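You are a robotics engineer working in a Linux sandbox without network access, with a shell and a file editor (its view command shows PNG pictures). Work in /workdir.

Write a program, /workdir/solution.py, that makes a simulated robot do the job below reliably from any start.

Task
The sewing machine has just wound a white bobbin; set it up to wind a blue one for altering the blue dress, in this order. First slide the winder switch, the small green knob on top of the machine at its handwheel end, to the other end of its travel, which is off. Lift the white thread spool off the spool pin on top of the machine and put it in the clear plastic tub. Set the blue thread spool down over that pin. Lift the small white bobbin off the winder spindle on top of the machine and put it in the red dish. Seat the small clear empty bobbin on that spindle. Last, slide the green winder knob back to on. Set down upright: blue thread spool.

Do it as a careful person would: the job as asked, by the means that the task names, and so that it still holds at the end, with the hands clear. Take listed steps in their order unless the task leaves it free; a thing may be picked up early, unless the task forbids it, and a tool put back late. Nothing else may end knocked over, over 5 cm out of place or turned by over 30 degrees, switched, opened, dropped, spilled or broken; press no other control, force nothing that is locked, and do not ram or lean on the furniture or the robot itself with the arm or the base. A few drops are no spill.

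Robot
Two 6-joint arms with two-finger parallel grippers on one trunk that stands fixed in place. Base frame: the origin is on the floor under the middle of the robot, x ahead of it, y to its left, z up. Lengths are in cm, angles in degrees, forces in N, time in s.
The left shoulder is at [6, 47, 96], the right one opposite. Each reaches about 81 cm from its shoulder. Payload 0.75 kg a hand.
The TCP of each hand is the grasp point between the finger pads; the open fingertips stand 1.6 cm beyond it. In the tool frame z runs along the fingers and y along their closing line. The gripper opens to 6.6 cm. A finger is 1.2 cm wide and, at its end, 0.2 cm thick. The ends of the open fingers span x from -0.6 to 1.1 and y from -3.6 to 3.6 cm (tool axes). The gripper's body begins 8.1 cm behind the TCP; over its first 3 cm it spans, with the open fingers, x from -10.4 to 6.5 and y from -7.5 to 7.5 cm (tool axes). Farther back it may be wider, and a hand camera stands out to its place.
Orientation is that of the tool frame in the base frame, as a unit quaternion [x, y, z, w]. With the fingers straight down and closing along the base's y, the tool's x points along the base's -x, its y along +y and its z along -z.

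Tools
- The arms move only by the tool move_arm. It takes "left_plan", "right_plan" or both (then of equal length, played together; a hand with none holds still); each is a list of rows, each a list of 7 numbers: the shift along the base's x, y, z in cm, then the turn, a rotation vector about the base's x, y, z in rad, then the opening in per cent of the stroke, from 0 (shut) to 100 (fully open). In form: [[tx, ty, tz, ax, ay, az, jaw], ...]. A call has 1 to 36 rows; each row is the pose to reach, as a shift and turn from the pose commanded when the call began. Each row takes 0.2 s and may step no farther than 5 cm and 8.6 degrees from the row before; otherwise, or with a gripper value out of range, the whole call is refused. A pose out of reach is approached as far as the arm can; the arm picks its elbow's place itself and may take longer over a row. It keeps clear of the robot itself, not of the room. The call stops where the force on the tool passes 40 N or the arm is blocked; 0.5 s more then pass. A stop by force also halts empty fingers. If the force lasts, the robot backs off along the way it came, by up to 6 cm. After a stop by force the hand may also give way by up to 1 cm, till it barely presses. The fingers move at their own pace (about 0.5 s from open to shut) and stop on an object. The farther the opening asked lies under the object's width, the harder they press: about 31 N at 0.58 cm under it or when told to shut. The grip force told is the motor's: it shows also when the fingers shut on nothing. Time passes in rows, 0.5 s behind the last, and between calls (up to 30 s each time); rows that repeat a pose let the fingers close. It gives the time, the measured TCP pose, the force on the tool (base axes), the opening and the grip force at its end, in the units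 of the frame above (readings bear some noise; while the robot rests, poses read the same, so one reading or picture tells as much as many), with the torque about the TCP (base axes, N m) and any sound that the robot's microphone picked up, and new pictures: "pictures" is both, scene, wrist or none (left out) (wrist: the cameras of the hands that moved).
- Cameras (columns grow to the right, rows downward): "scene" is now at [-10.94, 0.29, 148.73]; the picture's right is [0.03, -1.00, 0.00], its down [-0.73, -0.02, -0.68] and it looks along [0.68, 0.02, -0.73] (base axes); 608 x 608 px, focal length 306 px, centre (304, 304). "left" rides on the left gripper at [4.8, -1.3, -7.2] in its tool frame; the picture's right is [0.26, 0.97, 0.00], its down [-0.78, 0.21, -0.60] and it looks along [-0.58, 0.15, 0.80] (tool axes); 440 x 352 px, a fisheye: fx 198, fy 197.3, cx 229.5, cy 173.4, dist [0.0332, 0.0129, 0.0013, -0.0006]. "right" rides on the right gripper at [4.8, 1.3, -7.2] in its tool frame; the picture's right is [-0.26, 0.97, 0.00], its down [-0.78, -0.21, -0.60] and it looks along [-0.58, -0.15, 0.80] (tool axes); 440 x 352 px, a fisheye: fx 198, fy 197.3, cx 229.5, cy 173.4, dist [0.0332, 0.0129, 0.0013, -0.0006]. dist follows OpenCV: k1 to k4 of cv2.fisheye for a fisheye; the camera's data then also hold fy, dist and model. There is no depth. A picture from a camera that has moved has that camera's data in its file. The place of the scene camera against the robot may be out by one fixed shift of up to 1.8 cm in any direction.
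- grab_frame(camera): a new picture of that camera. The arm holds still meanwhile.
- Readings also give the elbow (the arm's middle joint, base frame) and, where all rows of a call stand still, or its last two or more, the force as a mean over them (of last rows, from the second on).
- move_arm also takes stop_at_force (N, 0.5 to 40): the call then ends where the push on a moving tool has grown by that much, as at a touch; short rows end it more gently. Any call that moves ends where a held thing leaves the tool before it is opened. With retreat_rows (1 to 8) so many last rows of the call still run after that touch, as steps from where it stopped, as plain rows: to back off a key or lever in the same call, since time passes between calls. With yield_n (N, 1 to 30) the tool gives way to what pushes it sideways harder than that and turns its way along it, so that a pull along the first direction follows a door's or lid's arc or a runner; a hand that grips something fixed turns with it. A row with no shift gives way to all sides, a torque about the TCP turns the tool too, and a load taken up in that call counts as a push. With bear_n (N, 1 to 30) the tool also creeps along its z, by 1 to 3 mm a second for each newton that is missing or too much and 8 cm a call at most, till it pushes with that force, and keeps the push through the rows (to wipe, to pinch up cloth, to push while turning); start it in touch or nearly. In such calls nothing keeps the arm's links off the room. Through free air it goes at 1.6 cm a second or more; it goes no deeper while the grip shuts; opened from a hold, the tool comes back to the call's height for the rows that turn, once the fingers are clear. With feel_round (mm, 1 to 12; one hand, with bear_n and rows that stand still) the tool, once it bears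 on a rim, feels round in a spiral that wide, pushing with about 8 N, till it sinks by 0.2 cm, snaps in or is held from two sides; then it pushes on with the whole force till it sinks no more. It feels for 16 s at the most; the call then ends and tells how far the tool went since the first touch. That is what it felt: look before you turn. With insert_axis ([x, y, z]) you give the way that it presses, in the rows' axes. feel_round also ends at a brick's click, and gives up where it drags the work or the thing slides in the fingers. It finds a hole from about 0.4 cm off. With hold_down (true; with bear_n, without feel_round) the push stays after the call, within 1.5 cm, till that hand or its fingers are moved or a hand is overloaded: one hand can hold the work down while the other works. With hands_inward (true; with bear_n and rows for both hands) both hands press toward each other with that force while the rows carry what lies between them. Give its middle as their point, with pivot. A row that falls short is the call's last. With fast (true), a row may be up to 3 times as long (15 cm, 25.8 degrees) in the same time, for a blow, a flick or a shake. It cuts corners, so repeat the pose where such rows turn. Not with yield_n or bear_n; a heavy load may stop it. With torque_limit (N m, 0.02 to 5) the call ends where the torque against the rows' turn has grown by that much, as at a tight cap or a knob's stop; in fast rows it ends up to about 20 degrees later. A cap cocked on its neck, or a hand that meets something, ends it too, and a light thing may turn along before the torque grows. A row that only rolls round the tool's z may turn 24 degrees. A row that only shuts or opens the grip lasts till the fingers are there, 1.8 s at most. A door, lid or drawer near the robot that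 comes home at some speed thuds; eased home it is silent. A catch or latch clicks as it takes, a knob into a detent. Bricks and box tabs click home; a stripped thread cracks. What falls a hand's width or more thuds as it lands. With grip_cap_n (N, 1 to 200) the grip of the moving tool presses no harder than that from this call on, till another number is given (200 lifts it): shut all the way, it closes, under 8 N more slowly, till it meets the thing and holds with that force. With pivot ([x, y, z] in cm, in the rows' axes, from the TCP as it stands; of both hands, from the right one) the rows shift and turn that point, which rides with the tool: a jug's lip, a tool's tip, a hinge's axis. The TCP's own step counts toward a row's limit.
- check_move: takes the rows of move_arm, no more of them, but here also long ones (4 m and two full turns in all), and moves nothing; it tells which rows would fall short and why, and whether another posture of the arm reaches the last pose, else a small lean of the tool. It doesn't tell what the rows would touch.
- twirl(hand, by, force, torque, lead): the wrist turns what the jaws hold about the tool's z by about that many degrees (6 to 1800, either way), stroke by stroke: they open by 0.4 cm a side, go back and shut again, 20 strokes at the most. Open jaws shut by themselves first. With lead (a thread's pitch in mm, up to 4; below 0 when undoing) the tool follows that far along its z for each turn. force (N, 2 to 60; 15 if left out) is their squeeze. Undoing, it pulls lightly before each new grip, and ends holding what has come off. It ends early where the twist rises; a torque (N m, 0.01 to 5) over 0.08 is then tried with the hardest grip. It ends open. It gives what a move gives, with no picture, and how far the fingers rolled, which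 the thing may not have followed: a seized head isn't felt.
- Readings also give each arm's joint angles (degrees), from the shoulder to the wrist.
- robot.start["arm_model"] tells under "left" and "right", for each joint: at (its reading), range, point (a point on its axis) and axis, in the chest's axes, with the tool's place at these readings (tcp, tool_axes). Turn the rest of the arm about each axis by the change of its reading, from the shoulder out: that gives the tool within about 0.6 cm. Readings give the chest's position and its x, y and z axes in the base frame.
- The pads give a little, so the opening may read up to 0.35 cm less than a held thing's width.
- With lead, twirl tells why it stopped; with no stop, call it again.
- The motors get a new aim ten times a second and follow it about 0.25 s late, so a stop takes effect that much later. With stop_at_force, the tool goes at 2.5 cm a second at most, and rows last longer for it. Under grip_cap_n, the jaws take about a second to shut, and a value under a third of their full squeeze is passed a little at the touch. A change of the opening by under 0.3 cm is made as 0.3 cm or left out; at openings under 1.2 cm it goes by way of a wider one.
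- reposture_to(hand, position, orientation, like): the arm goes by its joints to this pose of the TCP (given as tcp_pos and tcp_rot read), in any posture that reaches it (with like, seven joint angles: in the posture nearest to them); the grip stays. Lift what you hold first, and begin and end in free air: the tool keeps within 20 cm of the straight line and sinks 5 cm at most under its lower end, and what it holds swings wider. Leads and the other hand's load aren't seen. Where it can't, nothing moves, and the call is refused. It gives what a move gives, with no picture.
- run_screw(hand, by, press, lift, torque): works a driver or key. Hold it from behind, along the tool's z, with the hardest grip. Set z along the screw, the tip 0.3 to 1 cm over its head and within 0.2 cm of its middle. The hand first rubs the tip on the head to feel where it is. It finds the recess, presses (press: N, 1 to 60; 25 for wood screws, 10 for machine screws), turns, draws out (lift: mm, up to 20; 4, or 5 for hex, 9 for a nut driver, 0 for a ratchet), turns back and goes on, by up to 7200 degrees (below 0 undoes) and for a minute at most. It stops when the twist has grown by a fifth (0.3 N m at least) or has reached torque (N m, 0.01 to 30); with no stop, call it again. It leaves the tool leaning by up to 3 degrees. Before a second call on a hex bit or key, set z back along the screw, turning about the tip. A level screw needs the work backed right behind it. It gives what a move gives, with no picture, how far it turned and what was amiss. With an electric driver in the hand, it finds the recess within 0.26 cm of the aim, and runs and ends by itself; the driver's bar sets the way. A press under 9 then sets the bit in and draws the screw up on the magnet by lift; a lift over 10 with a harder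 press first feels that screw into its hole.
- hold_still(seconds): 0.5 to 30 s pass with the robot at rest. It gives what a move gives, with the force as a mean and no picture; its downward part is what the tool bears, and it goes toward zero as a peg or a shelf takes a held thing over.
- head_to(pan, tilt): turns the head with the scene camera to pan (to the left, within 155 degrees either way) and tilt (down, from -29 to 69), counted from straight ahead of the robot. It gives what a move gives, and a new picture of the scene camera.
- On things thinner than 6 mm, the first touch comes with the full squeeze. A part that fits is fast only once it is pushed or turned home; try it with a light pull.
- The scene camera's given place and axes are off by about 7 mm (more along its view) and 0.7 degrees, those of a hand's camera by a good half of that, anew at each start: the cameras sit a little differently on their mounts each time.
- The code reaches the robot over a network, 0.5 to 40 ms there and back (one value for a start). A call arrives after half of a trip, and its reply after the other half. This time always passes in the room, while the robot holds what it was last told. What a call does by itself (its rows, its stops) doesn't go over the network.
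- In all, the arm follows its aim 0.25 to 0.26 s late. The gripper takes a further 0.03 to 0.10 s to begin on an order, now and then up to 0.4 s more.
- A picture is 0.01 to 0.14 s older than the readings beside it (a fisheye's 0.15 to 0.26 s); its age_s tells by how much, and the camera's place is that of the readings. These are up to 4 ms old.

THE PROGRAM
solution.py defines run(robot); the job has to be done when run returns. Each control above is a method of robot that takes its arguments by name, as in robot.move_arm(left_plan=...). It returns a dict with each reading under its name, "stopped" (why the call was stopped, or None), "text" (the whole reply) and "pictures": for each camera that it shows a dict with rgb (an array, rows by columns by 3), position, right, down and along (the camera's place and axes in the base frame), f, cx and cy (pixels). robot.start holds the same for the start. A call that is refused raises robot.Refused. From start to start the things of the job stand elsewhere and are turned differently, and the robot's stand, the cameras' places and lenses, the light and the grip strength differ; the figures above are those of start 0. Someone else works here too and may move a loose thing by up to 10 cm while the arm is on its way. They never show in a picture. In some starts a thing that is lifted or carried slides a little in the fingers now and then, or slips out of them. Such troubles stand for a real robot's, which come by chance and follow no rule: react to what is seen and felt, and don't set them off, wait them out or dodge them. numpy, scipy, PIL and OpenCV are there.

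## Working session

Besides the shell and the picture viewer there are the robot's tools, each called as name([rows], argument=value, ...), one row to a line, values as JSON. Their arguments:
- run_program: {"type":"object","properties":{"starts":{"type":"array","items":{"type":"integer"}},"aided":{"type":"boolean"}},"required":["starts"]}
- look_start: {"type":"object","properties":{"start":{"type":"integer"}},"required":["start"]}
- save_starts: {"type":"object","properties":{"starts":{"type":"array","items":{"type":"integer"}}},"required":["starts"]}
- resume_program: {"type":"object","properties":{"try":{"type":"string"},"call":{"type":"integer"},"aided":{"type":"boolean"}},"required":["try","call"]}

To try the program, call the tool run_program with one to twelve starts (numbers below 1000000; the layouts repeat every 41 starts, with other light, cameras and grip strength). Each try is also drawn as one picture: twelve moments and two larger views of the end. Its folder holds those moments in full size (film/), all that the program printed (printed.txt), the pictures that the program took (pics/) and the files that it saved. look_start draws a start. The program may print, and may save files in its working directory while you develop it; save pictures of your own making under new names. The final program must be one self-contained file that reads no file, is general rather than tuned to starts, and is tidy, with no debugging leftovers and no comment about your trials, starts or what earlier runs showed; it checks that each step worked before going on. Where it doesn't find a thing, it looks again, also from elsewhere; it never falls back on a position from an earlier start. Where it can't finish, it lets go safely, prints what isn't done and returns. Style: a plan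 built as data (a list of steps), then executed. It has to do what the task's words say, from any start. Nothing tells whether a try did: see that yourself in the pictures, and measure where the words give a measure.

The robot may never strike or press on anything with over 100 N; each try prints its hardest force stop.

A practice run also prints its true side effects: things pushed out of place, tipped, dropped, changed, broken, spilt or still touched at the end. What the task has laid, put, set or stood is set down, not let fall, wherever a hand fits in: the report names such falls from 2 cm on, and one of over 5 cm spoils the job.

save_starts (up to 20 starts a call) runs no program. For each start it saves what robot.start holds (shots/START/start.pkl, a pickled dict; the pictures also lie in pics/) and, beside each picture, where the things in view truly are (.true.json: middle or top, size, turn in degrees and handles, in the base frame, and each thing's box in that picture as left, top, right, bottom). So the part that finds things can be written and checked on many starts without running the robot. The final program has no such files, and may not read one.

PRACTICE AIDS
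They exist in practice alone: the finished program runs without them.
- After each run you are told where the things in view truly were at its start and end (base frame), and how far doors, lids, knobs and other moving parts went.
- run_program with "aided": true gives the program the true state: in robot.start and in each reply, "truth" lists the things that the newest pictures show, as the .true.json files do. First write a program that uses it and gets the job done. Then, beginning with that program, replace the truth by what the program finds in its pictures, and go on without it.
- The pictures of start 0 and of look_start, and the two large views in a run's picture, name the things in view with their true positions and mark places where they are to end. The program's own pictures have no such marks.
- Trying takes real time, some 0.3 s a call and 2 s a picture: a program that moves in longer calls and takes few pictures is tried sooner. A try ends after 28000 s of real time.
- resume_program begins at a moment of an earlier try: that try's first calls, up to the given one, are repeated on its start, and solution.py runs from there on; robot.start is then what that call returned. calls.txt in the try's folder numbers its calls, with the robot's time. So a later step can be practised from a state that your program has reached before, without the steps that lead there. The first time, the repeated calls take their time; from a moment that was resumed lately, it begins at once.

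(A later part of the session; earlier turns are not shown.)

View /tmp/m0.png

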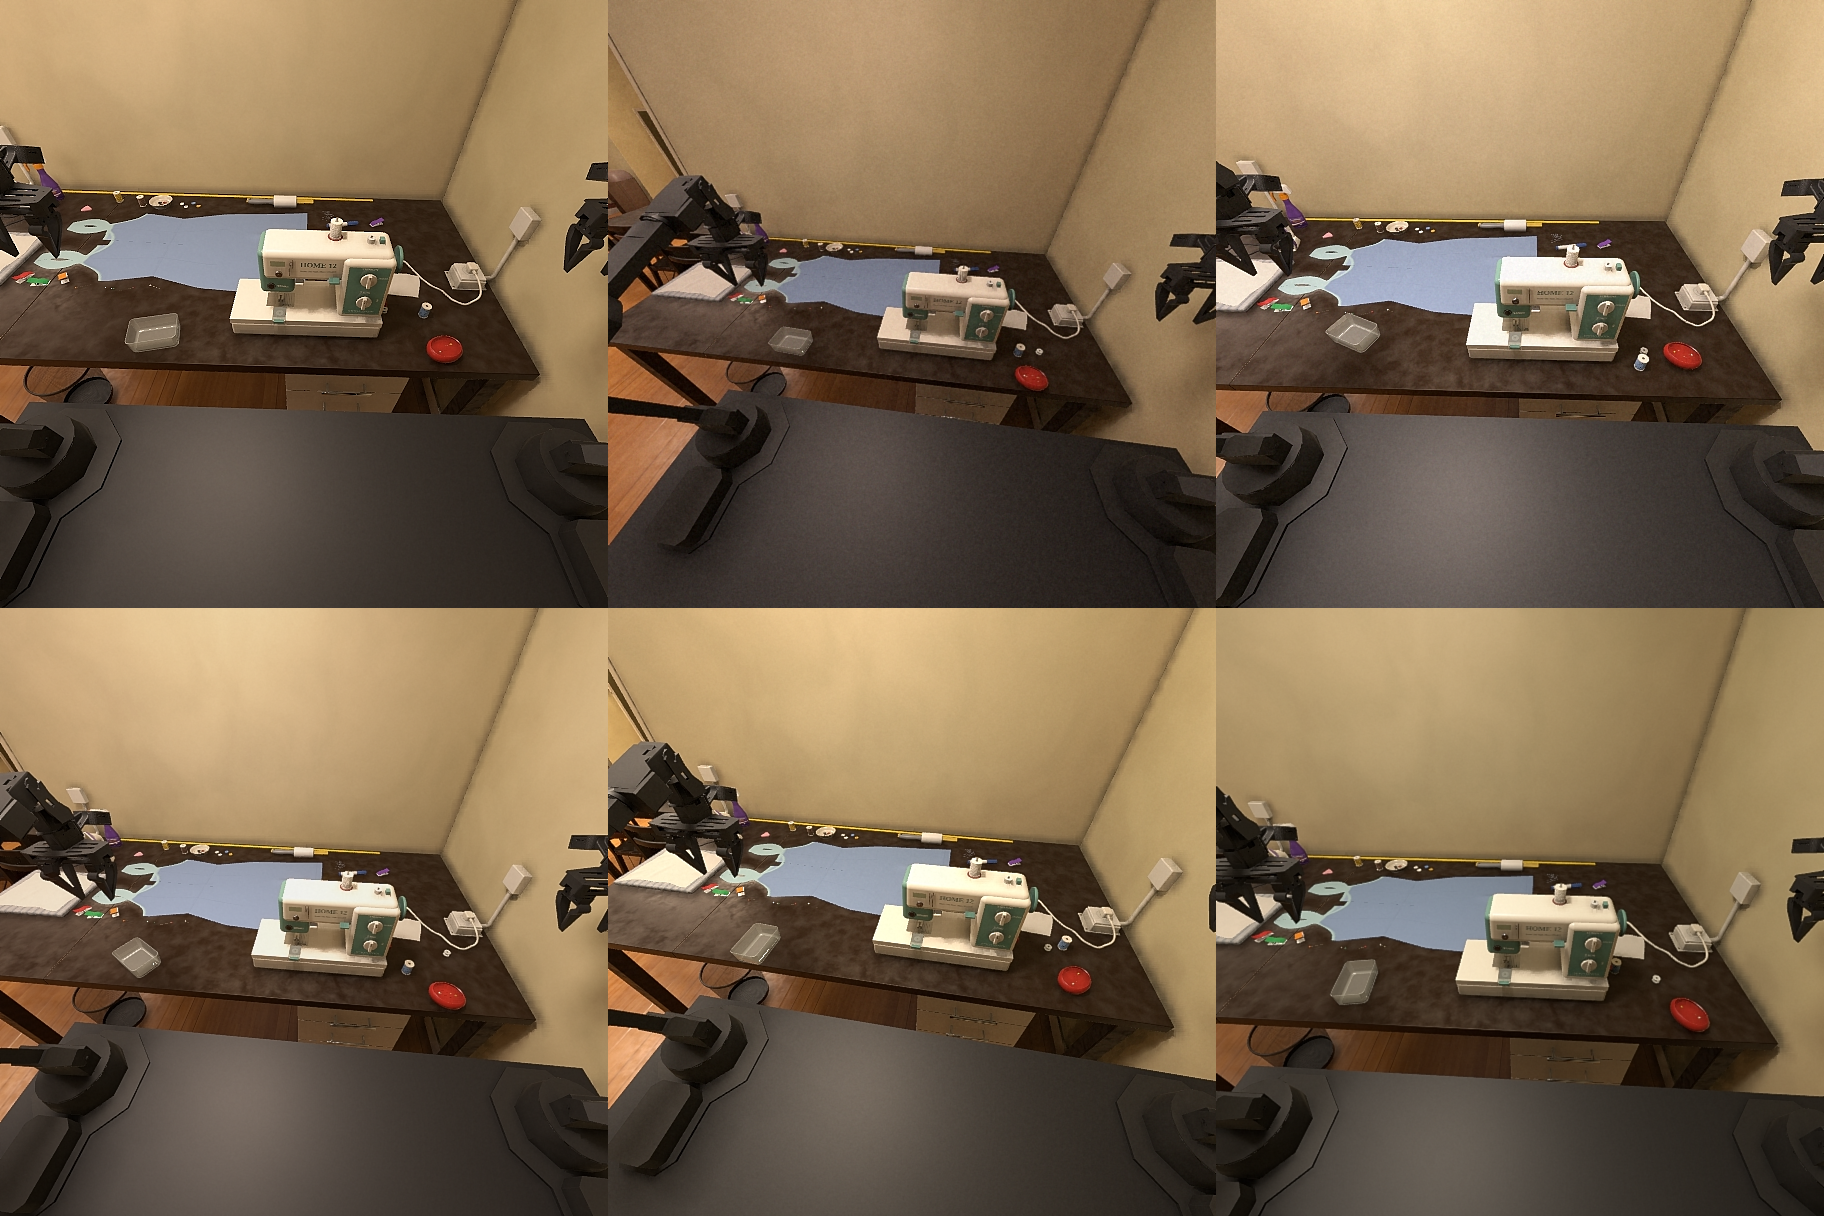

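View /tmp/m2.png

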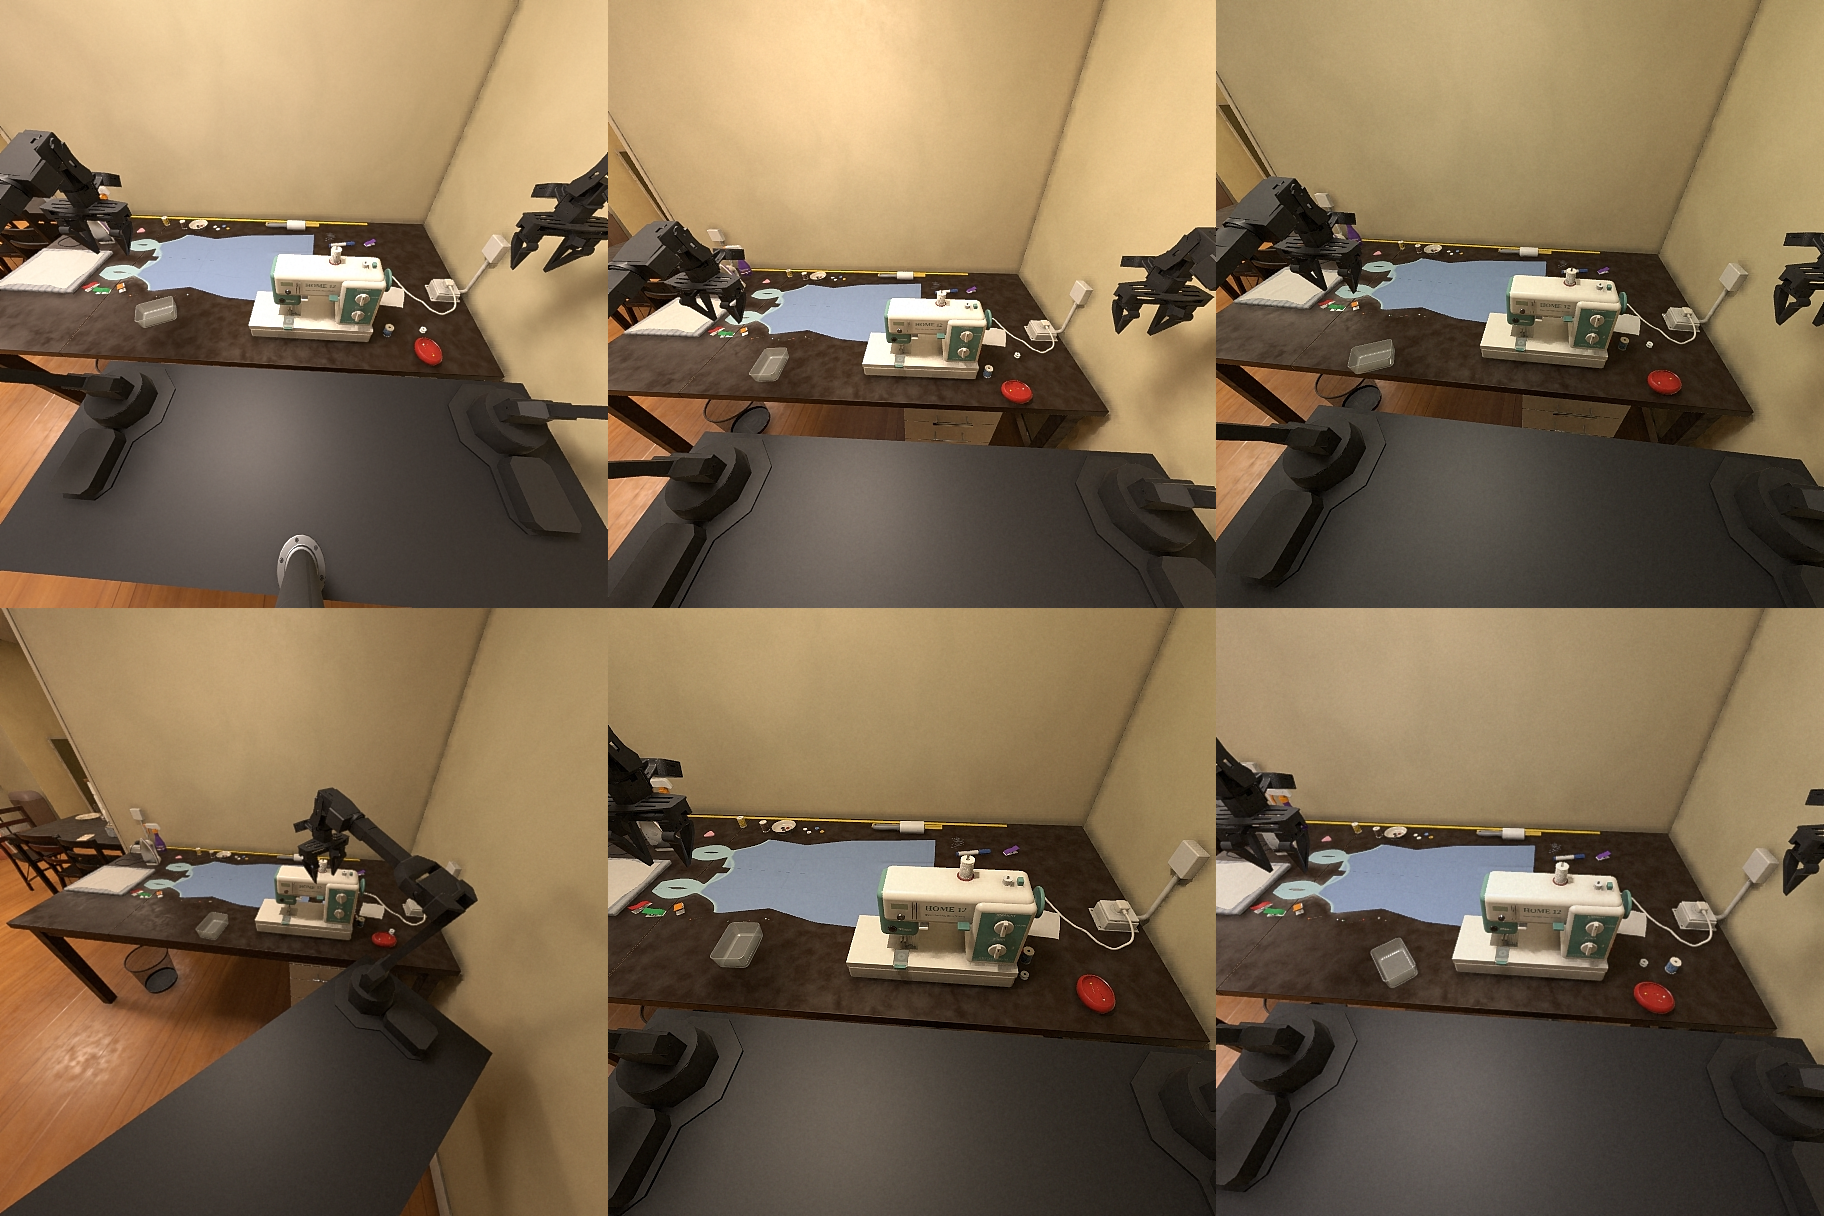

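```bash
cd /workdir; python3 -c "
import cv2,numpy as np
a=cv2.imread('shots/16/pics/000_scene.png')[220:420,220:520]
cv2.imwrite('/tmp/z.png',cv2.resize(a,None,fx=4,fy=4,interpolation=cv2.INTER_CUBIC))
a=cv2.imread('shots/25/pics/000_scene.png')
b=cv2.imread('shots/25/pics/000_right.png');c=cv2.imread('shots/15/pics/000_right.png')
o=np.zeros((704,608+440,3),np.uint8);o[:608,:608]=a;o[:352,608:]=b;o[352:,608:]=c
cv2.imwrite('/tmp/z2.png',o)
import pickle
for s in (15,25):
    d=pickle.load(open(f'shots/{s}/start.pkl','rb'));print(d['text'])
"; cat shots/15/pics/000_scene.true.json
```

```text
t: 0.0
left_tcp_pos: [30.03, 46.98, 115.83]
left_tcp_rot: [0.0, 1.0, 0.0, -0.003]
left_contact_force: [0.8, 0.7, -0.4]
left_ft_torque: [-0.01, -0.03, 0.01]
left_width: 6.59
left_grasp_force: 0.0
left_joint angles: [0.1, -19.3, 0.0, 90.8, 0.0, 108.9, 0.1]
left_elbow: [1.7, 47.0, 126.3]
right_tcp_pos: [30.05, -46.98, 115.82]
right_tcp_rot: [0.001, 1.0, 0.0, -0.004]
right_contact_force: [-0.4, 0.4, 0.1]
right_ft_torque: [0.04, -0.06, 0.03]
right_width: 6.59
right_grasp_force: 0.0
right_joint angles: [0.0, -19.2, 0.0, 90.8, 0.0, 108.9, 0.1]
right_elbow: [1.8, -47.0, 126.31]
chest position: [-0.01, -0.0, 95.98]
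chest axes: [[1.0, 0.0, 0.0], [0.0, 1.0, 0.0], [0.0, 0.0, 1.0]]
head pan, tilt: [-38.0, 38.3]
t: 0.0
left_tcp_pos: [30.03, 47.01, 115.82]
left_tcp_rot: [0.001, 1.0, 0.0, -0.005]
left_contact_force: [-0.8, -0.6, 0.6]
left_ft_torque: [0.03, -0.1, 0.0]
left_width: 6.6
left_grasp_force: 0.1
left_joint angles: [0.0, -19.2, 0.0, 90.7, 0.0, 109.0, -0.1]
left_elbow: [1.79, 47.0, 126.29]
right_tcp_pos: [6.59, -73.37, 115.32]
right_tcp_rot: [0.001, 1.0, 0.006, -0.001]
right_contact_force: [-1.1, 0.4, -0.8]
right_ft_torque: [-0.02, -0.02, 0.0]
right_width: 6.6
right_grasp_force: 0.1
right_joint angles: [-88.7, -15.1, 0.0, 88.1, -0.1, 107.7, -88.6]
right_elbow: [5.99, -44.99, 126.5]
chest position: [-0.01, -0.02, 96.0]
chest axes: [[1.0, 0.0, 0.0], [0.0, 1.0, 0.0], [0.0, 0.0, 1.0]]
head pan, tilt: [-44.3, 22.8]
{"time_s": 0.0, "things": [{"name": "winder switch", "centre": [38.0, -69.4, 104.9], "handles": [[38.0, -69.4, 105.2]], "moves": "slides", "axis": [0.71, -0.71, 0.0], "now": 1.4, "shut_open": [0.0, 1.4]}, {"name": "thread spool", "centre": [47.4, -62.9, 106.4], "size": [2.9, 2.8, 4.2], "yaw": -135.0, "tilt": 0, "foot_top_z": [104.3, 108.5], "box": [319, 251, 327, 265]}, {"name": "notions tub", "centre": [72.9, -21.8, 78.5], "size": [13.0, 9.0, 5.0], "yaw": -51.0, "tilt": 0, "foot_top_z": [76.0, 81.0], "box": [196, 304, 228, 332]}, {"name": "thread spool", "centre": [34.6, -77.7, 78.1], "size": [2.9, 2.8, 4.2], "yaw": 93.0, "tilt": 0, "foot_top_z": [76.0, 80.2], "box": [357, 309, 365, 320]}, {"name": "spool pin", "top": [47.4, -62.9, 104.3], "size": [3.2, 3.2], "yaw": -135.0}, {"name": "pin dish", "centre": [21.1, -77.5, 77.5], "size": [10.0, 8.0, 3.0], "yaw": -133.0, "tilt": 0, "foot_top_z": [76.0, 79.0], "box": [372, 324, 397, 340]}, {"name": "empty bobbin", "centre": [22.7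, -85.8, 76.6], "size": [2.0, 2.0, 1.2], "yaw": 169.0, "tilt": 0, "foot_top_z": [76.0, 77.2]}, {"name": "bobbin winder", "top": [40.0, -67.5, 104.4], "size": [2.2, 2.2], "yaw": -135.0}, {"name": "stitch pattern dial", "centre": [35.0, -62.3, 98.1], "handles": [[35.0, -62.3, 98.1]], "moves": "turns", "axis": [0.71, -0.71, 0.0], "pivot": [35.7, -62.9, 98.1], "now": 0.0, "shut_open": [0.0, 90.0], "box": [336, 286, 347, 296]}, {"name": "reverse lever", "centre": [41.5, -57.2, 96.9], "handles": [[41.4, -57.1, 97.2]], "moves": "slides", "axis": [0.0, 0.0, -1.0], "now": -0.0, "shut_open": [0.0, 1.2]}, {"name": "stitch length dial", "centre": [35.0, -62.3, 90.5], "handles": [[35.0, -62.3, 90.5]], "moves": "turns", "axis": [0.71, -0.71, 0.0], "pivot": [35.7, -62.9, 90.5], "now": 0.0, "shut_open": [0.0, 180.0], "box": [334, 302, 344, 311]}, {"name": "presser foot lever", "centre": [50.3, -53.4, 93.8], "handles": [[48.4, -52.1, 94.6]], "moves": "turns", "axis": [0.71, 0.71, 0.0], "pivot": [53.5, -56.1, 92.3], "now": 19.9, "shut_open": [0.0, 20.0]}, {"name": "handwheel", "centre": [34.9, -73.3, 98.8], "handles": [[34.7, -73.5, 98.8]], "moves": "turns", "axis": [-0.71, -0.71, 0.0], "pivot": [35.9, -72.3, 98.8], "now": -0.0, "shut_open": [0.0, 360.0], "box": [359, 271, 365, 289]}, {"name": "start button", "centre": [53.8, -47.1, 93.1], "handles": [[53.7, -46.9, 93.1]], "moves": "slides", "axis": [0.71, -0.71, 0.0], "now": -0.0, "shut_open": [0.0, 0.2]}, {"name": "sewing machine", "centre": [50.7, -57.1, 92.7], "size": [42.0, 16.5, 33.5], "yaw": -135.0, "tilt": 0, "foot_top_z": [76.0, 109.5], "box": [255, 251, 359, 332]}, {"name": "bobbin cover", "centre": [51.4, -47.2, 83.3], "handles": [[49.9, -45.7, 83.1]], "moves": "slides", "axis": [-0.71, 0.71, 0.0], "now": 0.0, "shut_open": [0.0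, 3.8], "box": [282, 308, 290, 317]}]}
```

View /tmp/z.png

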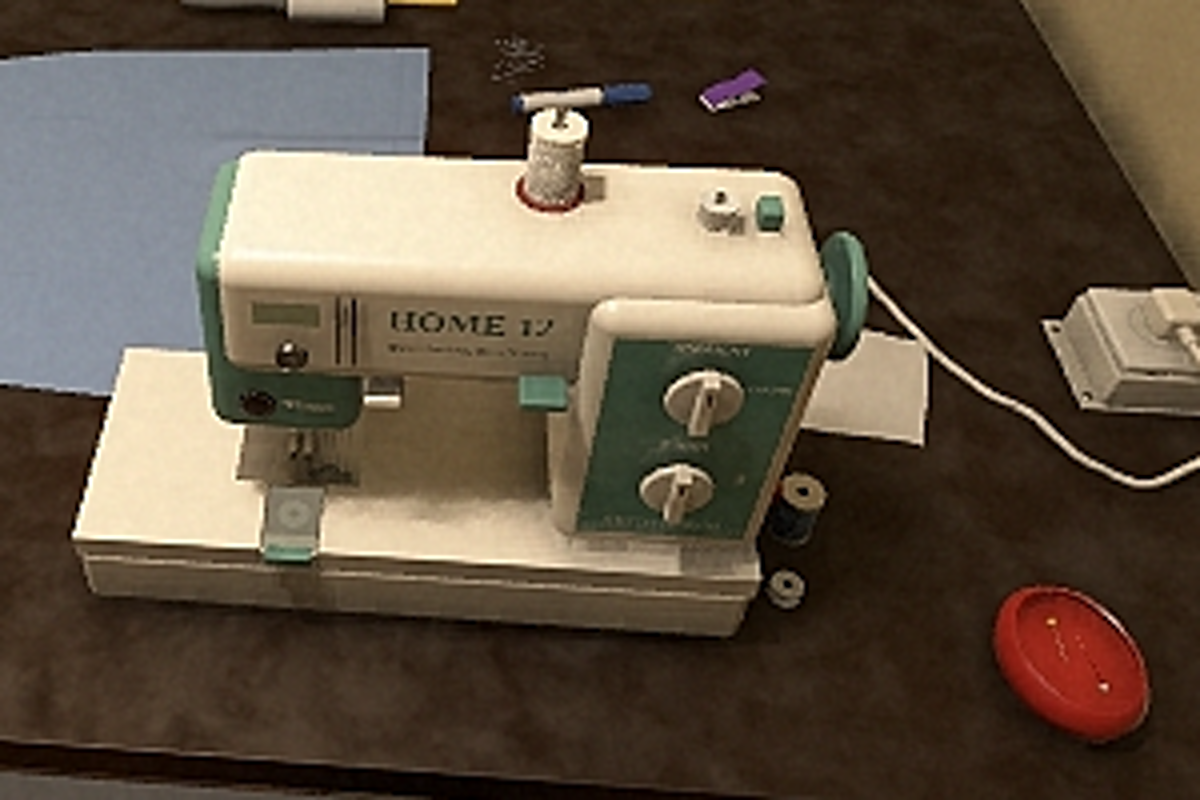

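View /tmp/z2.png

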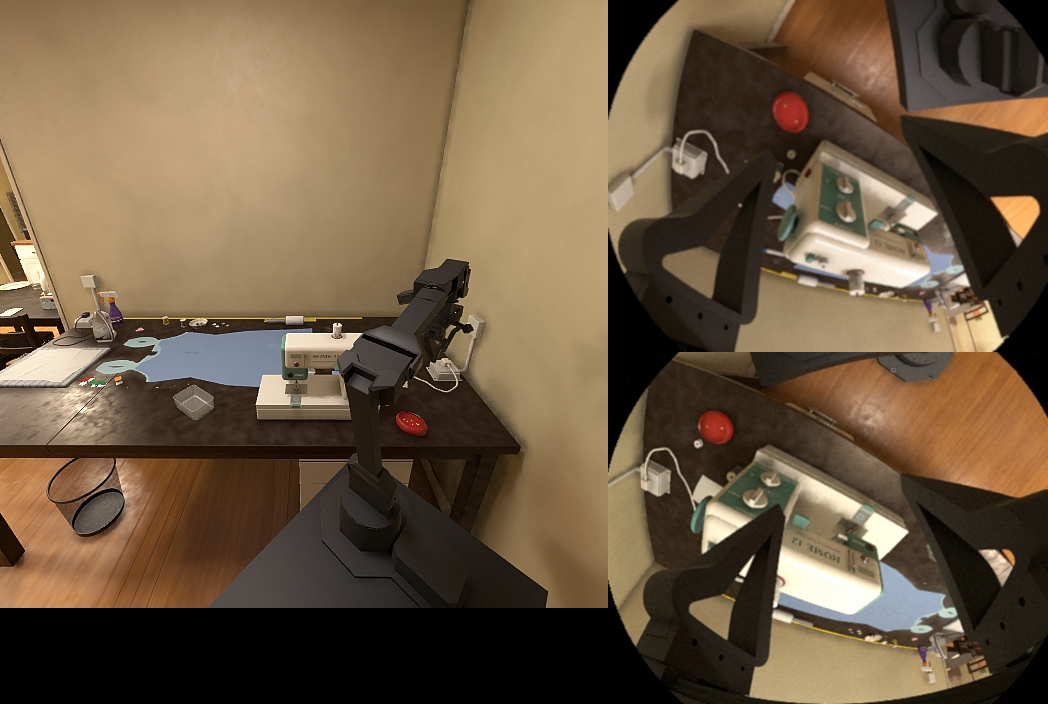

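```bash
mkdir -p /workdir/dev; cd /workdir; cat > dev/kit.py <<'EOF'
import numpy as np, pickle, cv2
from scipy.spatial.transform import Rotation as Rot
def unit(v):
    v=np.asarray(v,float); return v/np.linalg.norm(v)
def tool_rot(az,tilt,roll=0):
    """fingers tilted from straight down by tilt toward azimuth az"""
    return (Rot.from_euler('z',az,degrees=True)*Rot.from_euler('y',180-tilt,degrees=True)*Rot.from_euler('z',roll,degrees=True)).as_matrix()
class X:
    def __init__(s,robot):
        s.r=robot; s.last=robot.start; s.log=[('start',None,robot.start)]
        s.cmd={h:s.pose(h) for h in('left','right')}; s.jaw={'left':100,'right':100}
    def pose(s,h):
        return np.array(s.last[h+'_tcp_pos'],float),Rot.from_quat(s.last[h+'_tcp_rot']).as_matrix()
    def rec(s,tag,r):
        if 'left_tcp_pos' in r: s.last=r
        s.log.append((tag,{h:(s.cmd[h][0].copy(),s.cmd[h][1].copy()) for h in s.cmd},dict(r))); return r
    def go(s,h,p,R=None,jaw=None,pic='none',tag='',step=3.,ang=6.,hold=1,**kw):
        p0,R0=s.cmd[h]; p=np.asarray(p,float); R=R0 if R is None else R
        if jaw is not None: s.jaw[h]=jaw
        rv=Rot.from_matrix(R@R0.T).as_rotvec(); d=p-p0
        n=int(max(1,np.ceil(np.linalg.norm(d)/step),np.ceil(np.degrees(np.linalg.norm(rv))/ang)))
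        if n+hold>36: n=36-hold
        rows=[[*(d*k/n),*(rv*k/n),s.jaw[h]] for k in range(1,n+1)]; rows+=[rows[-1]]*hold
        rows=[[float(v) for v in r] for r in rows]
        r=s.r.move_arm(**{h+'_plan':rows},pictures=pic,**kw)
        s.cmd[h]=(p,R); s.rec(tag,r)
        pm,Rm=s.pose(h)
        print(tag,'t',r['t'],'err',np.round(pm-p,2),np.round(np.degrees(Rot.from_matrix(Rm@R.T).as_rotvec()),1),'F',r[h+'_contact_force'],'w',r[h+'_width'],r['stopped'])
        return r
    def save(s,name='log.pkl'):
        pickle.dump(s.log,open(name,'wb'))
EOF
cat > dev/e1.py <<'EOF'
def run(robot):
    x=X(robot)
    h='right'
    try:
        x.go(h,[36,-30,118],tool_rot(30,20),pic='both',tag='a')
        print(x.last['text'])
        x.go(h,[46,-19,114],tool_rot(35,25),pic='both',tag='b')
        x.go(h,[50,-16,109],tool_rot(35,25),pic='both',tag='c')
        x.go(h,[47,-17,110],tool_rot(0,25),pic='wrist',tag='d')
        x.go(h,[47,-12,114],tool_rot(40,50),pic='both',tag='e')
        x.go(h,[49,-9.5,110],tool_rot(40,50),pic='wrist',tag='f')
        x.go(h,[44,-26,112],tool_rot(60,40),pic='wrist',tag='g')
        x.go(h,[40,-38,110],tool_rot(30,10),pic='wrist',tag='h')
        x.go(h,[46,-38,95],tool_rot(60,30),pic='both',tag='i')
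        x.go(h,[48,-33,86],tool_rot(80,40),pic='both',tag='j')
        x.go(h,[40,-38,110],tool_rot(30,10),jaw=0,pic='wrist',tag='k')
        r=x.rec('head',robot.head_to(pan=-35,tilt=40)); print(r['text'])
        r=x.rec('grab',robot.grab_frame(camera='right')); print(r.keys(), r['text'])
        r=robot.check_move(right_plan=[[40,0,0,0,0,0,50]]); print(r.keys(), r['text'])
    finally:
        x.save()
EOF
cat dev/kit.py dev/e1.py > solution.py
```

```text
(no output)
```

run_program(starts=[0], aided=true)

```text
start 0: the program ran to its end; ended at 23 s after 14 calls; force stops 0; side effects: none; picture: runs/003_start0/film.png
truly, at the start (base frame, cm): winder switch middle [51.0, -17.2, 104.9], slid to 1.4 (shut 0.0, open 1.4); thread spool middle [53.0, -6.0, 106.4], turned -90.0 degrees; notions tub middle [41.0, 42.9, 78.5], turned 103.0 degrees; thread spool middle [53.2, -36.2, 78.1], turned -65.0 degrees; spool pin top [53.0, -6.0, 104.3], turned -90.0 degrees; wound bobbin middle [51.0, -14.5, 105.0], turned -90.0 degrees; pin dish middle [39.2, -38.3, 77.5], turned -71.0 degrees; bobbin winder top [51.0, -14.5, 104.4], turned -90.0 degrees; handwheel middle [51.5, -22.1, 98.8], turned to -0.0 degrees (shut 0.0, open 360.0); stitch pattern dial middle [43.8, -14.3, 98.1], turned to 0.0 degrees (shut 0.0, open 90.0); stitch length dial middle [43.8, -14.3, 90.5], turned to 0.0 degrees (shut 0.0, open 180.0)
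truly, at the end (base frame, cm): winder switch middle [51.0, -17.2, 104.9], slid to 1.4 (shut 0.0, open 1.4); thread spool middle [53.0, -6.0, 106.4], turned -90.0 degrees; notions tub middle [41.0, 42.9, 78.5], turned 103.0 degrees; thread spool middle [53.2, -36.2, 78.1], turned -65.0 degrees; spool pin top [53.0, -6.0, 104.3], turned -90.0 degrees; wound bobbin middle [51.0, -14.5, 105.0], turned -90.0 degrees; pin dish middle [39.2, -38.3, 77.5], turned -71.0 degrees; empty bobbin middle [54.4, -24.1, 76.6], turned 6.0 degrees; bobbin winder top [51.0, -14.5, 104.4], turned -90.0 degrees; handwheel middle [51.5, -22.1, 98.8], turned to -0.0 degrees (shut 0.0, open 360.0); stitch pattern dial middle [43.8, -14.3, 98.1], turned to 0.0 degrees (shut 0.0, open 90.0); power switch middle [48.0, -21.1, 86.4], slid to -0.0 (shut 0.0, open 1.4); stitch length dial middle [43.8, -14.3, 90.5], turned to 0.0 degrees (shut 0.0, open 180.0); reverse lever middle [44.9, -6.1, 96.9], slid to -0.0 (shut 0.0, open 1.2); sewing machine middle [51.3, 0.5, 92.7], turned -90.0 degrees; white pocket piece middle [67.0, -32.5, 76.1], its own corners [[62.3, -25.7, 76.1], [60.9, -36.5, 76.1], [71.4, -39.0, 76.5], [72.8, -28.3, 76.3]], 100% lying open
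truly, parts that move: winder switch slides from 0 (shut) to 14 (open) mm: 14 at the start, 14 to 14 on the way, 14 at the end; handwheel turns from 0 (shut) to 360 (open) degrees: -0 at the start, -0 to -0 on the way, -0 at the end; stitch pattern dial turns from 0 (shut) to 90 (open) degrees: 0 at the start, 0 to 0 on the way, 0 at the end; stitch length dial turns from 0 (shut) to 180 (open) degrees: 0 at the start, 0 to 0 on the way, 0 at the end; reverse lever slides from 0 (shut) to 12 (open) mm: -0 at the start, -0 to -0 on the way, -0 at the end; power switch slides from 0 (shut) to 14 (open) mm: -0 at the start, -0 to -0 on the way, -0 at the end; presser foot lever turns from 0 (shut) to 20 (open) degrees: 19.9 at the start, 19.9 to 19.9 on the way, 19.9 at the end; winder spindle turns from 0 (shut) to 360 (open) degrees: -0 at the start, -0 to -0 on the way, -0 at the end
left_ft_torque: [-0.02, -0.21, -0.02]
left_width: 6.59
left_grasp_force: 0.1
left_joint angles: [0.1, -19.2, 0.0, 90.8, -0.1, 108.9, 0.1]
left_elbow: [1.7, 46.99, 126.31]
right_tcp_pos: [35.82, -30.1, 117.79]
right_tcp_rot: [-0.251, 0.953, 0.045, 0.163]
right_contact_force: [-8.9, -6.2, -8.9]
right_ft_torque: [-0.21, 0.38, -0.06]
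right_width: 6.59
right_grasp_force: 0.0
right_joint angles: [29.4, -12.4, 0.0, 82.8, 0.2, 90.2, -0.1]
right_elbow: [5.5, -47.3, 126.61]
right joints allow a turn about the tool's z of: [170.0, -170.0]
chest position: [0.01, 0.01, 95.98]
chest axes: [[1.0, 0.0, 0.0], [0.0, 1.0, 0.0], [0.0, 0.0, 1.0]]
head pan, tilt: [1.7, 46.9]
b t 4.2 err [ 0.05 -0.13 -0.39] [-0.6  0.7 -0.1] F [-13.7, -10.4, -10.0] w 6.59 None
c t 5.5 err [ 0.02 -0.3  -0.59] [-0.6  0.8 -0.1] F [-13.4, -11.6, -6.6] w 6.59 None
d t 7.5 err [ 0.27  0.2  -1.66] [-1.6  1.5  0.2] F [-3.5, -4.3, -10.2] w 6.59 None
e t 9.8 err [ 0.26  0.35 -1.72] [-1.3  1.4  0.1] F [13.7, 13.0, 6.1] w 6.59 None
f t 11.0 err [-0.19 -0.2  -0.51] [-0.7  0.5  0.1] F [-11.5, -12.0, -4.9] w 6.59 None
g t 12.9 err [ 0.3   0.26 -0.96] [-0.1  1.3 -0.4] F [14.4, 5.7, 3.9] w 6.59 None
h t 15.3 err [-0.02  0.16 -0.88] [0.1 1.2 0.3] F [-3.4, -0.9, -9.3] w 6.59 None
i t 17.2 err [-0.25  0.17  0.25] [0.3 0.2 0.2] F [2.8, 0.5, 7.6] w 6.59 None
j t 18.8 err [-0.42 -0.26 -0.27] [ 0.2  0.7 -0. ] F [-14.0, -0.4, 3.1] w 6.59 None
k t 21.6 err [ 0.13 -0.18 -1.04] [-0.2  1.5 -0.1] F [0.7, -1.7, -8.9] w 0.0 None
t: 23.1
left_tcp_pos: [30.06, 47.02, 115.82]
left_tcp_rot: [-0.001, 1.0, 0.001, -0.004]
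left_contact_force: [-1.9, 0.9, -0.9]
left_ft_torque: [0.02, -0.1, 0.0]
left_width: 6.59
left_grasp_force: 0.1
left_joint angles: [0.1, -19.2, 0.0, 90.7, -0.1, 109.0, 0.1]
left_elbow: [1.79, 47.0, 126.3]
right_tcp_pos: [40.12, -38.16, 109.01]
right_tcp_rot: [-0.258, 0.963, 0.025, 0.072]
right_contact_force: [2.0, 0.0, -7.4]
right_ft_torque: [0.18, -0.38, 0.03]
right_width: 0.0
right_grasp_force: 24.3
right_joint angles: [12.8, -6.6, 0.0, 92.2, 3.1, 86.2, -17.2]
right_elbow: [8.4, -46.42, 126.49]
chest position: [0.01, 0.01, 95.98]
chest axes: [[1.0, 0.0, 0.0], [0.0, 1.0, 0.0], [0.0, 0.0, 1.0]]
head pan, tilt: [-35.1, 40.0]
dict_keys(['stopped', 'text', 'taken', 'truth', 'pictures']) taken
dict_keys(['stopped', 'text', 'right hand would fall short', 'truth', 'pictures']) right hand would fall short: row 1 (row 1: the arm is stretched; short by 21.0 cm and 0.0 degrees; no clear posture reaches the last pose from here)
```

```bash
cd /workdir; ls runs/003_start0 runs/003_start0/pics; cat runs/003_start0/calls.txt | cut -c1-200 | head -20; cat > dev/mont.py <<'EOF'
import sys,cv2,numpy as np
def mont(files,out,cols=3,scale=1.0,crop=None):
    ims=[cv2.imread(f) if isinstance(f,str) else f for f in files]
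    res=[]
    for f,a in zip(files,ims):
        if crop: a=a[crop[1]:crop[3],crop[0]:crop[2]]
        if scale!=1: a=cv2.resize(a,None,fx=scale,fy=scale,interpolation=cv2.INTER_CUBIC if scale>1 else cv2.INTER_AREA)
        a=a.copy()
        if isinstance(f,str): cv2.putText(a,f.split('/')[-1][:-4],(3,14),0,.5,(0,255,255),1)
        res.append(a)
    H=max(a.shape[0] for a in res);W=max(a.shape[1] for a in res)
    rows=(len(res)+cols-1)//cols
    o=np.zeros((rows*H,cols*W,3),np.uint8)
    for i,a in enumerate(res): o[i//cols*H:i//cols*H+a.shape[0],i%cols*W:i%cols*W+a.shape[1]]=a
    cv2.imwrite(out,o)
if __name__=='__main__':
    mont(sys.argv[4:],sys.argv[1],int(sys.argv[2]),float(sys.argv[3]))
EOF
python3 dev/mont.py /tmp/m.png 4 1 runs/003_start0/pics/*_right.png
```

```text
runs/003_start0:
calls.txt
film
film.png
log.pkl
pics
printed.txt
solution.py

runs/003_start0/pics:
000_left.json
000_left.png
000_right.json
000_right.png
000_scene.json
000_scene.png
001_right.json
001_right.png
001_scene.json
001_scene.png
002_right.json
002_right.png
002_scene.json
002_scene.png
003_right.json
003_right.png
003_scene.json
003_scene.png
004_right.json
004_right.png
005_right.json
005_right.png
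005_scene.json
005_scene.png
006_right.json
006_right.png
007_right.json
007_right.png
008_right.json
008_right.png
010_right.json
010_right.png
010_scene.json
010_scene.png
011_right.json
011_right.png
011_scene.json
011_scene.png
012_right.json
012_right.png
013_scene.json
013_scene.png
014_right.json
014_right.png
1 2.2 s move_arm
2 4.2 s move_arm
3 5.5 s move_arm
4 7.5 s move_arm
5 9.8 s move_arm
6 11.0 s move_arm
7 12.9 s move_arm
8 15.3 s move_arm
9 17.2 s move_arm
10 18.8 s move_arm
11 21.6 s move_arm
12 23.1 s head_to
13 23.1 s grab_frame
14 23.1 s check_move
```

View /tmp/m.png

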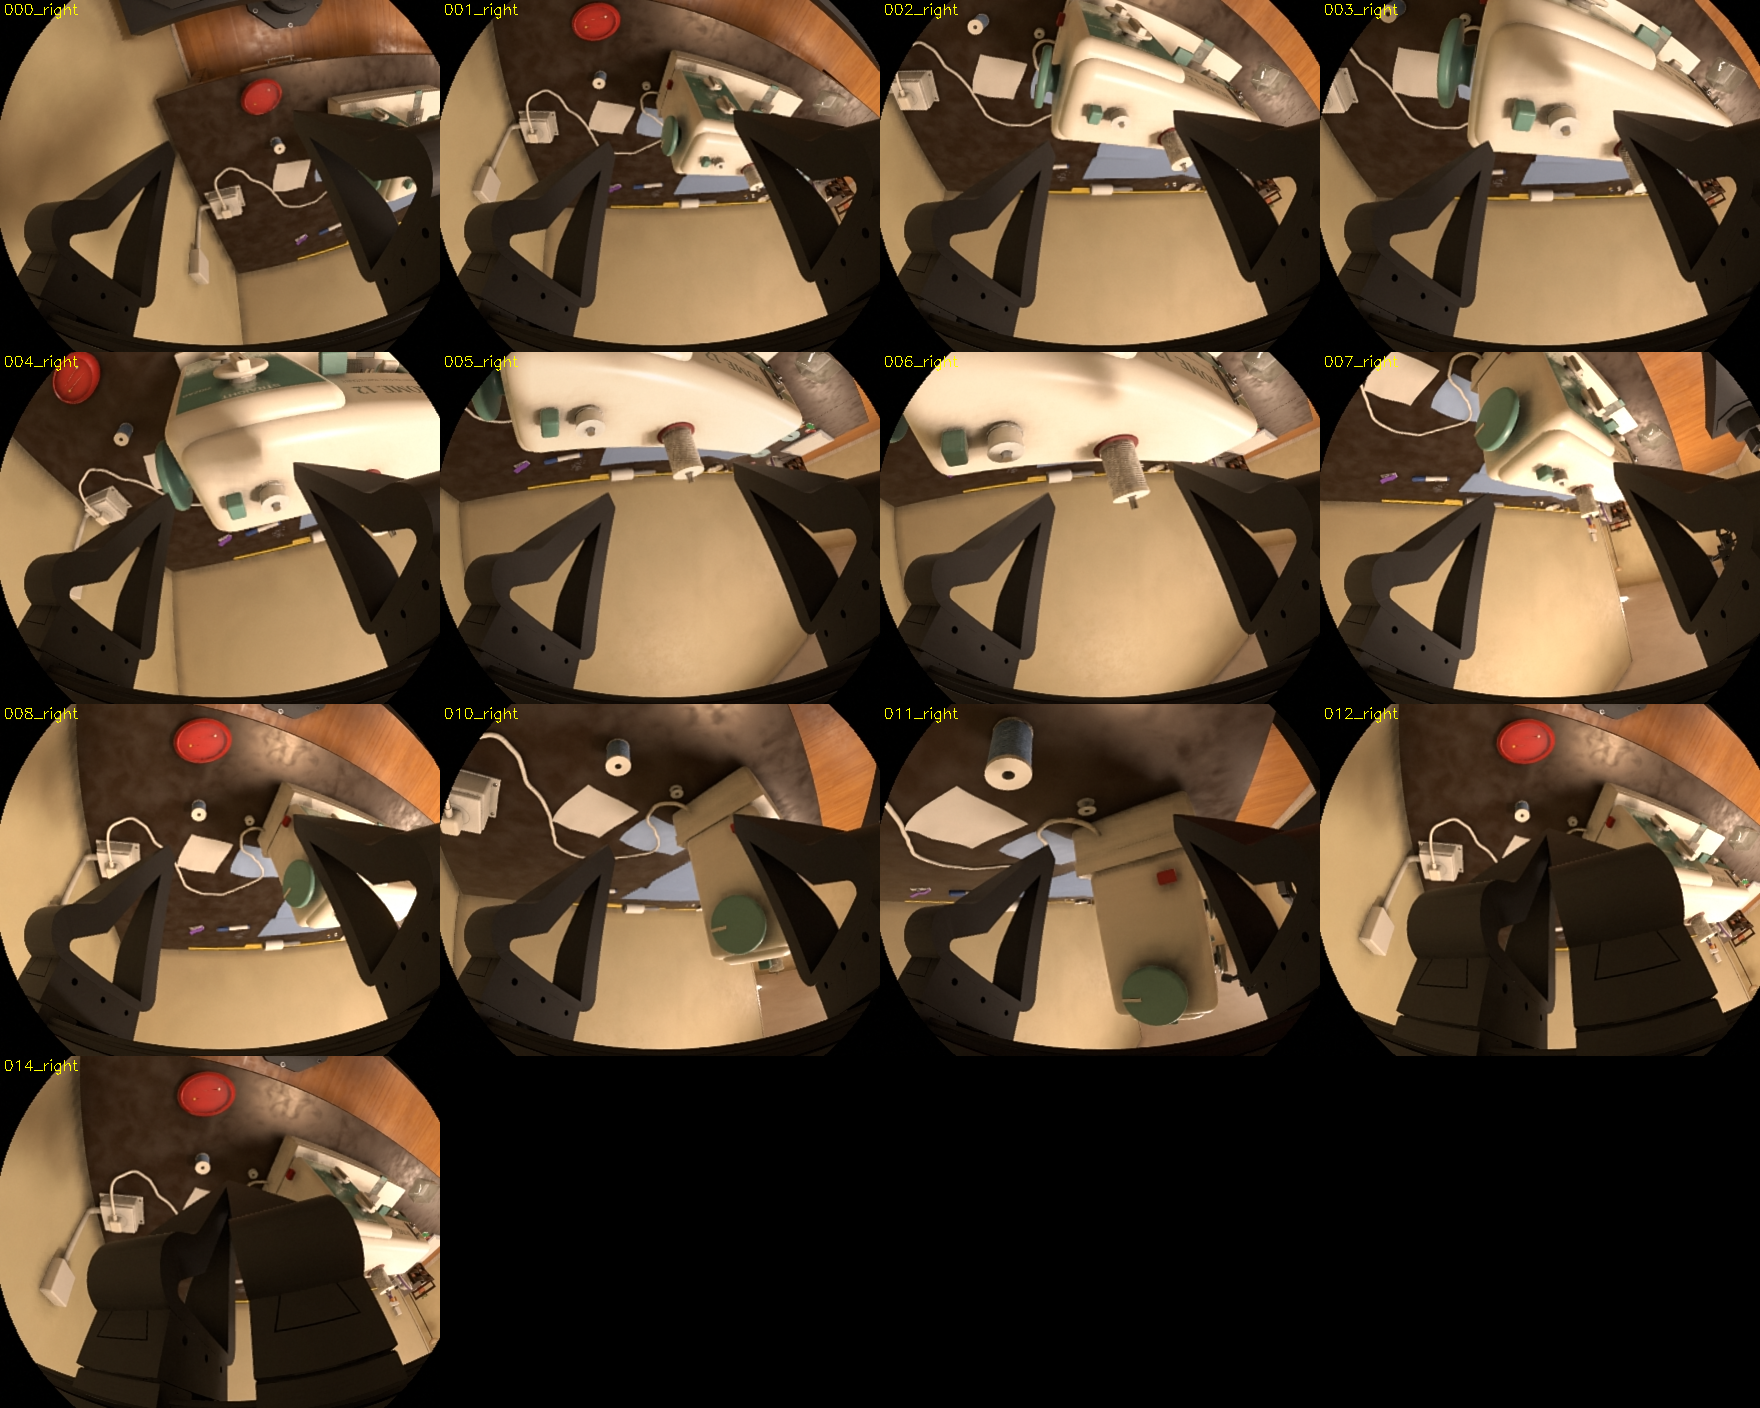

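```bash
cd /workdir; cat > dev/geo.py <<'EOF'
import numpy as np, pickle, cv2
from scipy.spatial.transform import Rotation as Rot
def camR(c): return np.array([c['right'],c['down'],c['along']],float).T
def projc(c,Q):
    Q=np.atleast_2d(Q)
    if c.get('model')=='fisheye':
        r=np.hypot(Q[:,0],Q[:,1])+1e-12; th=np.arctan2(r,Q[:,2]); k=c['dist']; t2=th*th
        d=th*(1+t2*(k[0]+t2*(k[1]+t2*(k[2]+t2*k[3]))))/r
        return np.c_[c['cx']+c['f']*d*Q[:,0],c['cy']+c['fy']*d*Q[:,1]]
    return np.c_[c['cx']+c['f']*Q[:,0]/Q[:,2],c['cy']+c['f']*Q[:,1]/Q[:,2]]
def proj(c,P): return projc(c,(np.atleast_2d(P)-c['position'])@camR(c))
def rayc(c,uv):
    uv=np.atleast_2d(uv).astype(float)
    if c.get('model')=='fisheye':
        x=(uv[:,0]-c['cx'])/c['f'];y=(uv[:,1]-c['cy'])/c['fy'];d=np.hypot(x,y)+1e-12;th=d.copy();k=c['dist']
        for _ in range(12):
            t2=th*th; th=d/(1+t2*(k[0]+t2*(k[1]+t2*(k[2]+t2*k[3]))))
        return np.c_[x/d*np.sin(th),y/d*np.sin(th),np.cos(th)]
    q=np.c_[(uv[:,0]-c['cx'])/c['f'],(uv[:,1]-c['cy'])/c['f'],np.ones(len(uv))]
    return q/np.linalg.norm(q,axis=1,keepdims=True)
def ray(c,uv): return rayc(c,uv)@camR(c).T
def load(run): return pickle.load(open(f'/workdir/runs/{run}/log.pkl','rb'))
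EOF
cat > /tmp/a.py <<'EOF'
import sys; sys.path.insert(0,'dev')
from geo import *; from mont import mont
L=load('003_start0')
out=[]
for tag,cmd,r in L:
    if 'right' in r['pictures'] and tag in('start','a','b','c','d','e','f','g','j'):
        c=r['pictures']['right']
        tr=r['truth']
        if tag=='c': print(tr if not isinstance(tr,dict) else tr.keys())
        T=tr['things'] if isinstance(tr,dict) and 'things' in tr else tr
        print(tag,[ (t['name'],t.get('box'),np.round(proj(c,t['centre'])[0])) for t in T if 'box' in t and t['name'] in('winder switch','wound bobbin')] if isinstance(T,list) else '')
        if tag in('c','f','j'):
            im=cv2.resize(c['rgb'][:,:,::-1],None,fx=4,fy=4,interpolation=cv2.INTER_CUBIC)
            for P in ([51,-17.2,105.4],[51,-14.5,105.6],[53,-6,108.5],[53,-6,104.3],[53.2,-36.2,80.2],[54.4,-24.1,77.2]):
                u=(proj(c,P)[0]+.5)*4; cv2.drawMarker(im,tuple(int(v) for v in u),(255,0,255),0,10)
            x0,y0={'c':(140,50),'f':(50,30),'j':(80,0)}[tag]
            out.append(im[y0*4:y0*4+560,x0*4:x0*4+900][::-1,::-1])
mont(out,'/tmp/m.png',2)
EOF
python3 /tmp/a.py | cut -c1-1500
```

```text
start []
a []
b []
[{'name': 'winder switch', 'centre': [51.0, -17.2, 104.9], 'handles': [[51.0, -17.2, 105.2]], 'moves': 'slides', 'axis': [1.0, 0.0, 0.0], 'now': 1.4, 'shut_open': [0.0, 1.4]}, {'name': 'thread spool', 'centre': [53.0, -6.0, 106.4], 'size': [2.9, 2.8, 4.2], 'yaw': -90.0, 'tilt': 0, 'foot_top_z': [104.3, 108.5]}, {'name': 'notions tub', 'centre': [41.0, 42.9, 78.5], 'size': [13.0, 9.0, 5.0], 'yaw': 103.0, 'tilt': 0, 'foot_top_z': [76.0, 81.0]}, {'name': 'thread spool', 'centre': [53.2, -36.2, 78.1], 'size': [2.9, 2.8, 4.2], 'yaw': -65.0, 'tilt': 0, 'foot_top_z': [76.0, 80.2]}, {'name': 'spool pin', 'top':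 [53.0, -6.0, 104.3], 'size': [3.2, 3.2], 'yaw': -90.0}, {'name': 'wound bobbin', 'centre': [51.0, -14.5, 105.0], 'size': [2.0, 2.0, 1.2], 'yaw': -90.0, 'tilt': 0, 'foot_top_z': [104.4, 105.6]}, {'name': 'pin dish', 'centre': [39.2, -38.3, 77.5], 'size': [10.0, 8.0, 3.0], 'yaw': -71.0, 'tilt': 0, 'foot_top_z': [76.0, 79.0]}, {'name': 'empty bobbin', 'centre': [54.4, -24.1, 76.6], 'size': [2.0, 2.0, 1.2], 'yaw': 6.0, 'tilt': 0, 'foot_top_z': [76.0, 77.2]}, {'name': 'bobbin winder', 'top': [51.0, -14.5, 104.4], 'size': [2.2, 2.2], 'yaw': -90.0}, {'name': 'winder spindle', 'centre': [51.0, -14.5, 104.8], 'moves': 'turns', 'axis': [0.0, 0.0, 1.0], 'pivot': [51.0, -14.5, 104.3], 'now': -0.0, 'shut_open': [0.0, 360.0]}, {'name': 'handwheel', 'centre': [51.5, -22.1, 98.8], 'handles': [[51.5, -22.5, 98.8]], 'moves': 'turns', 'axis': [0.0, -1.0, 0.0], 'pivot': [51.5, -20.7, 98.8], 'now'
c []
d []
e []
f []
g []
j []
```

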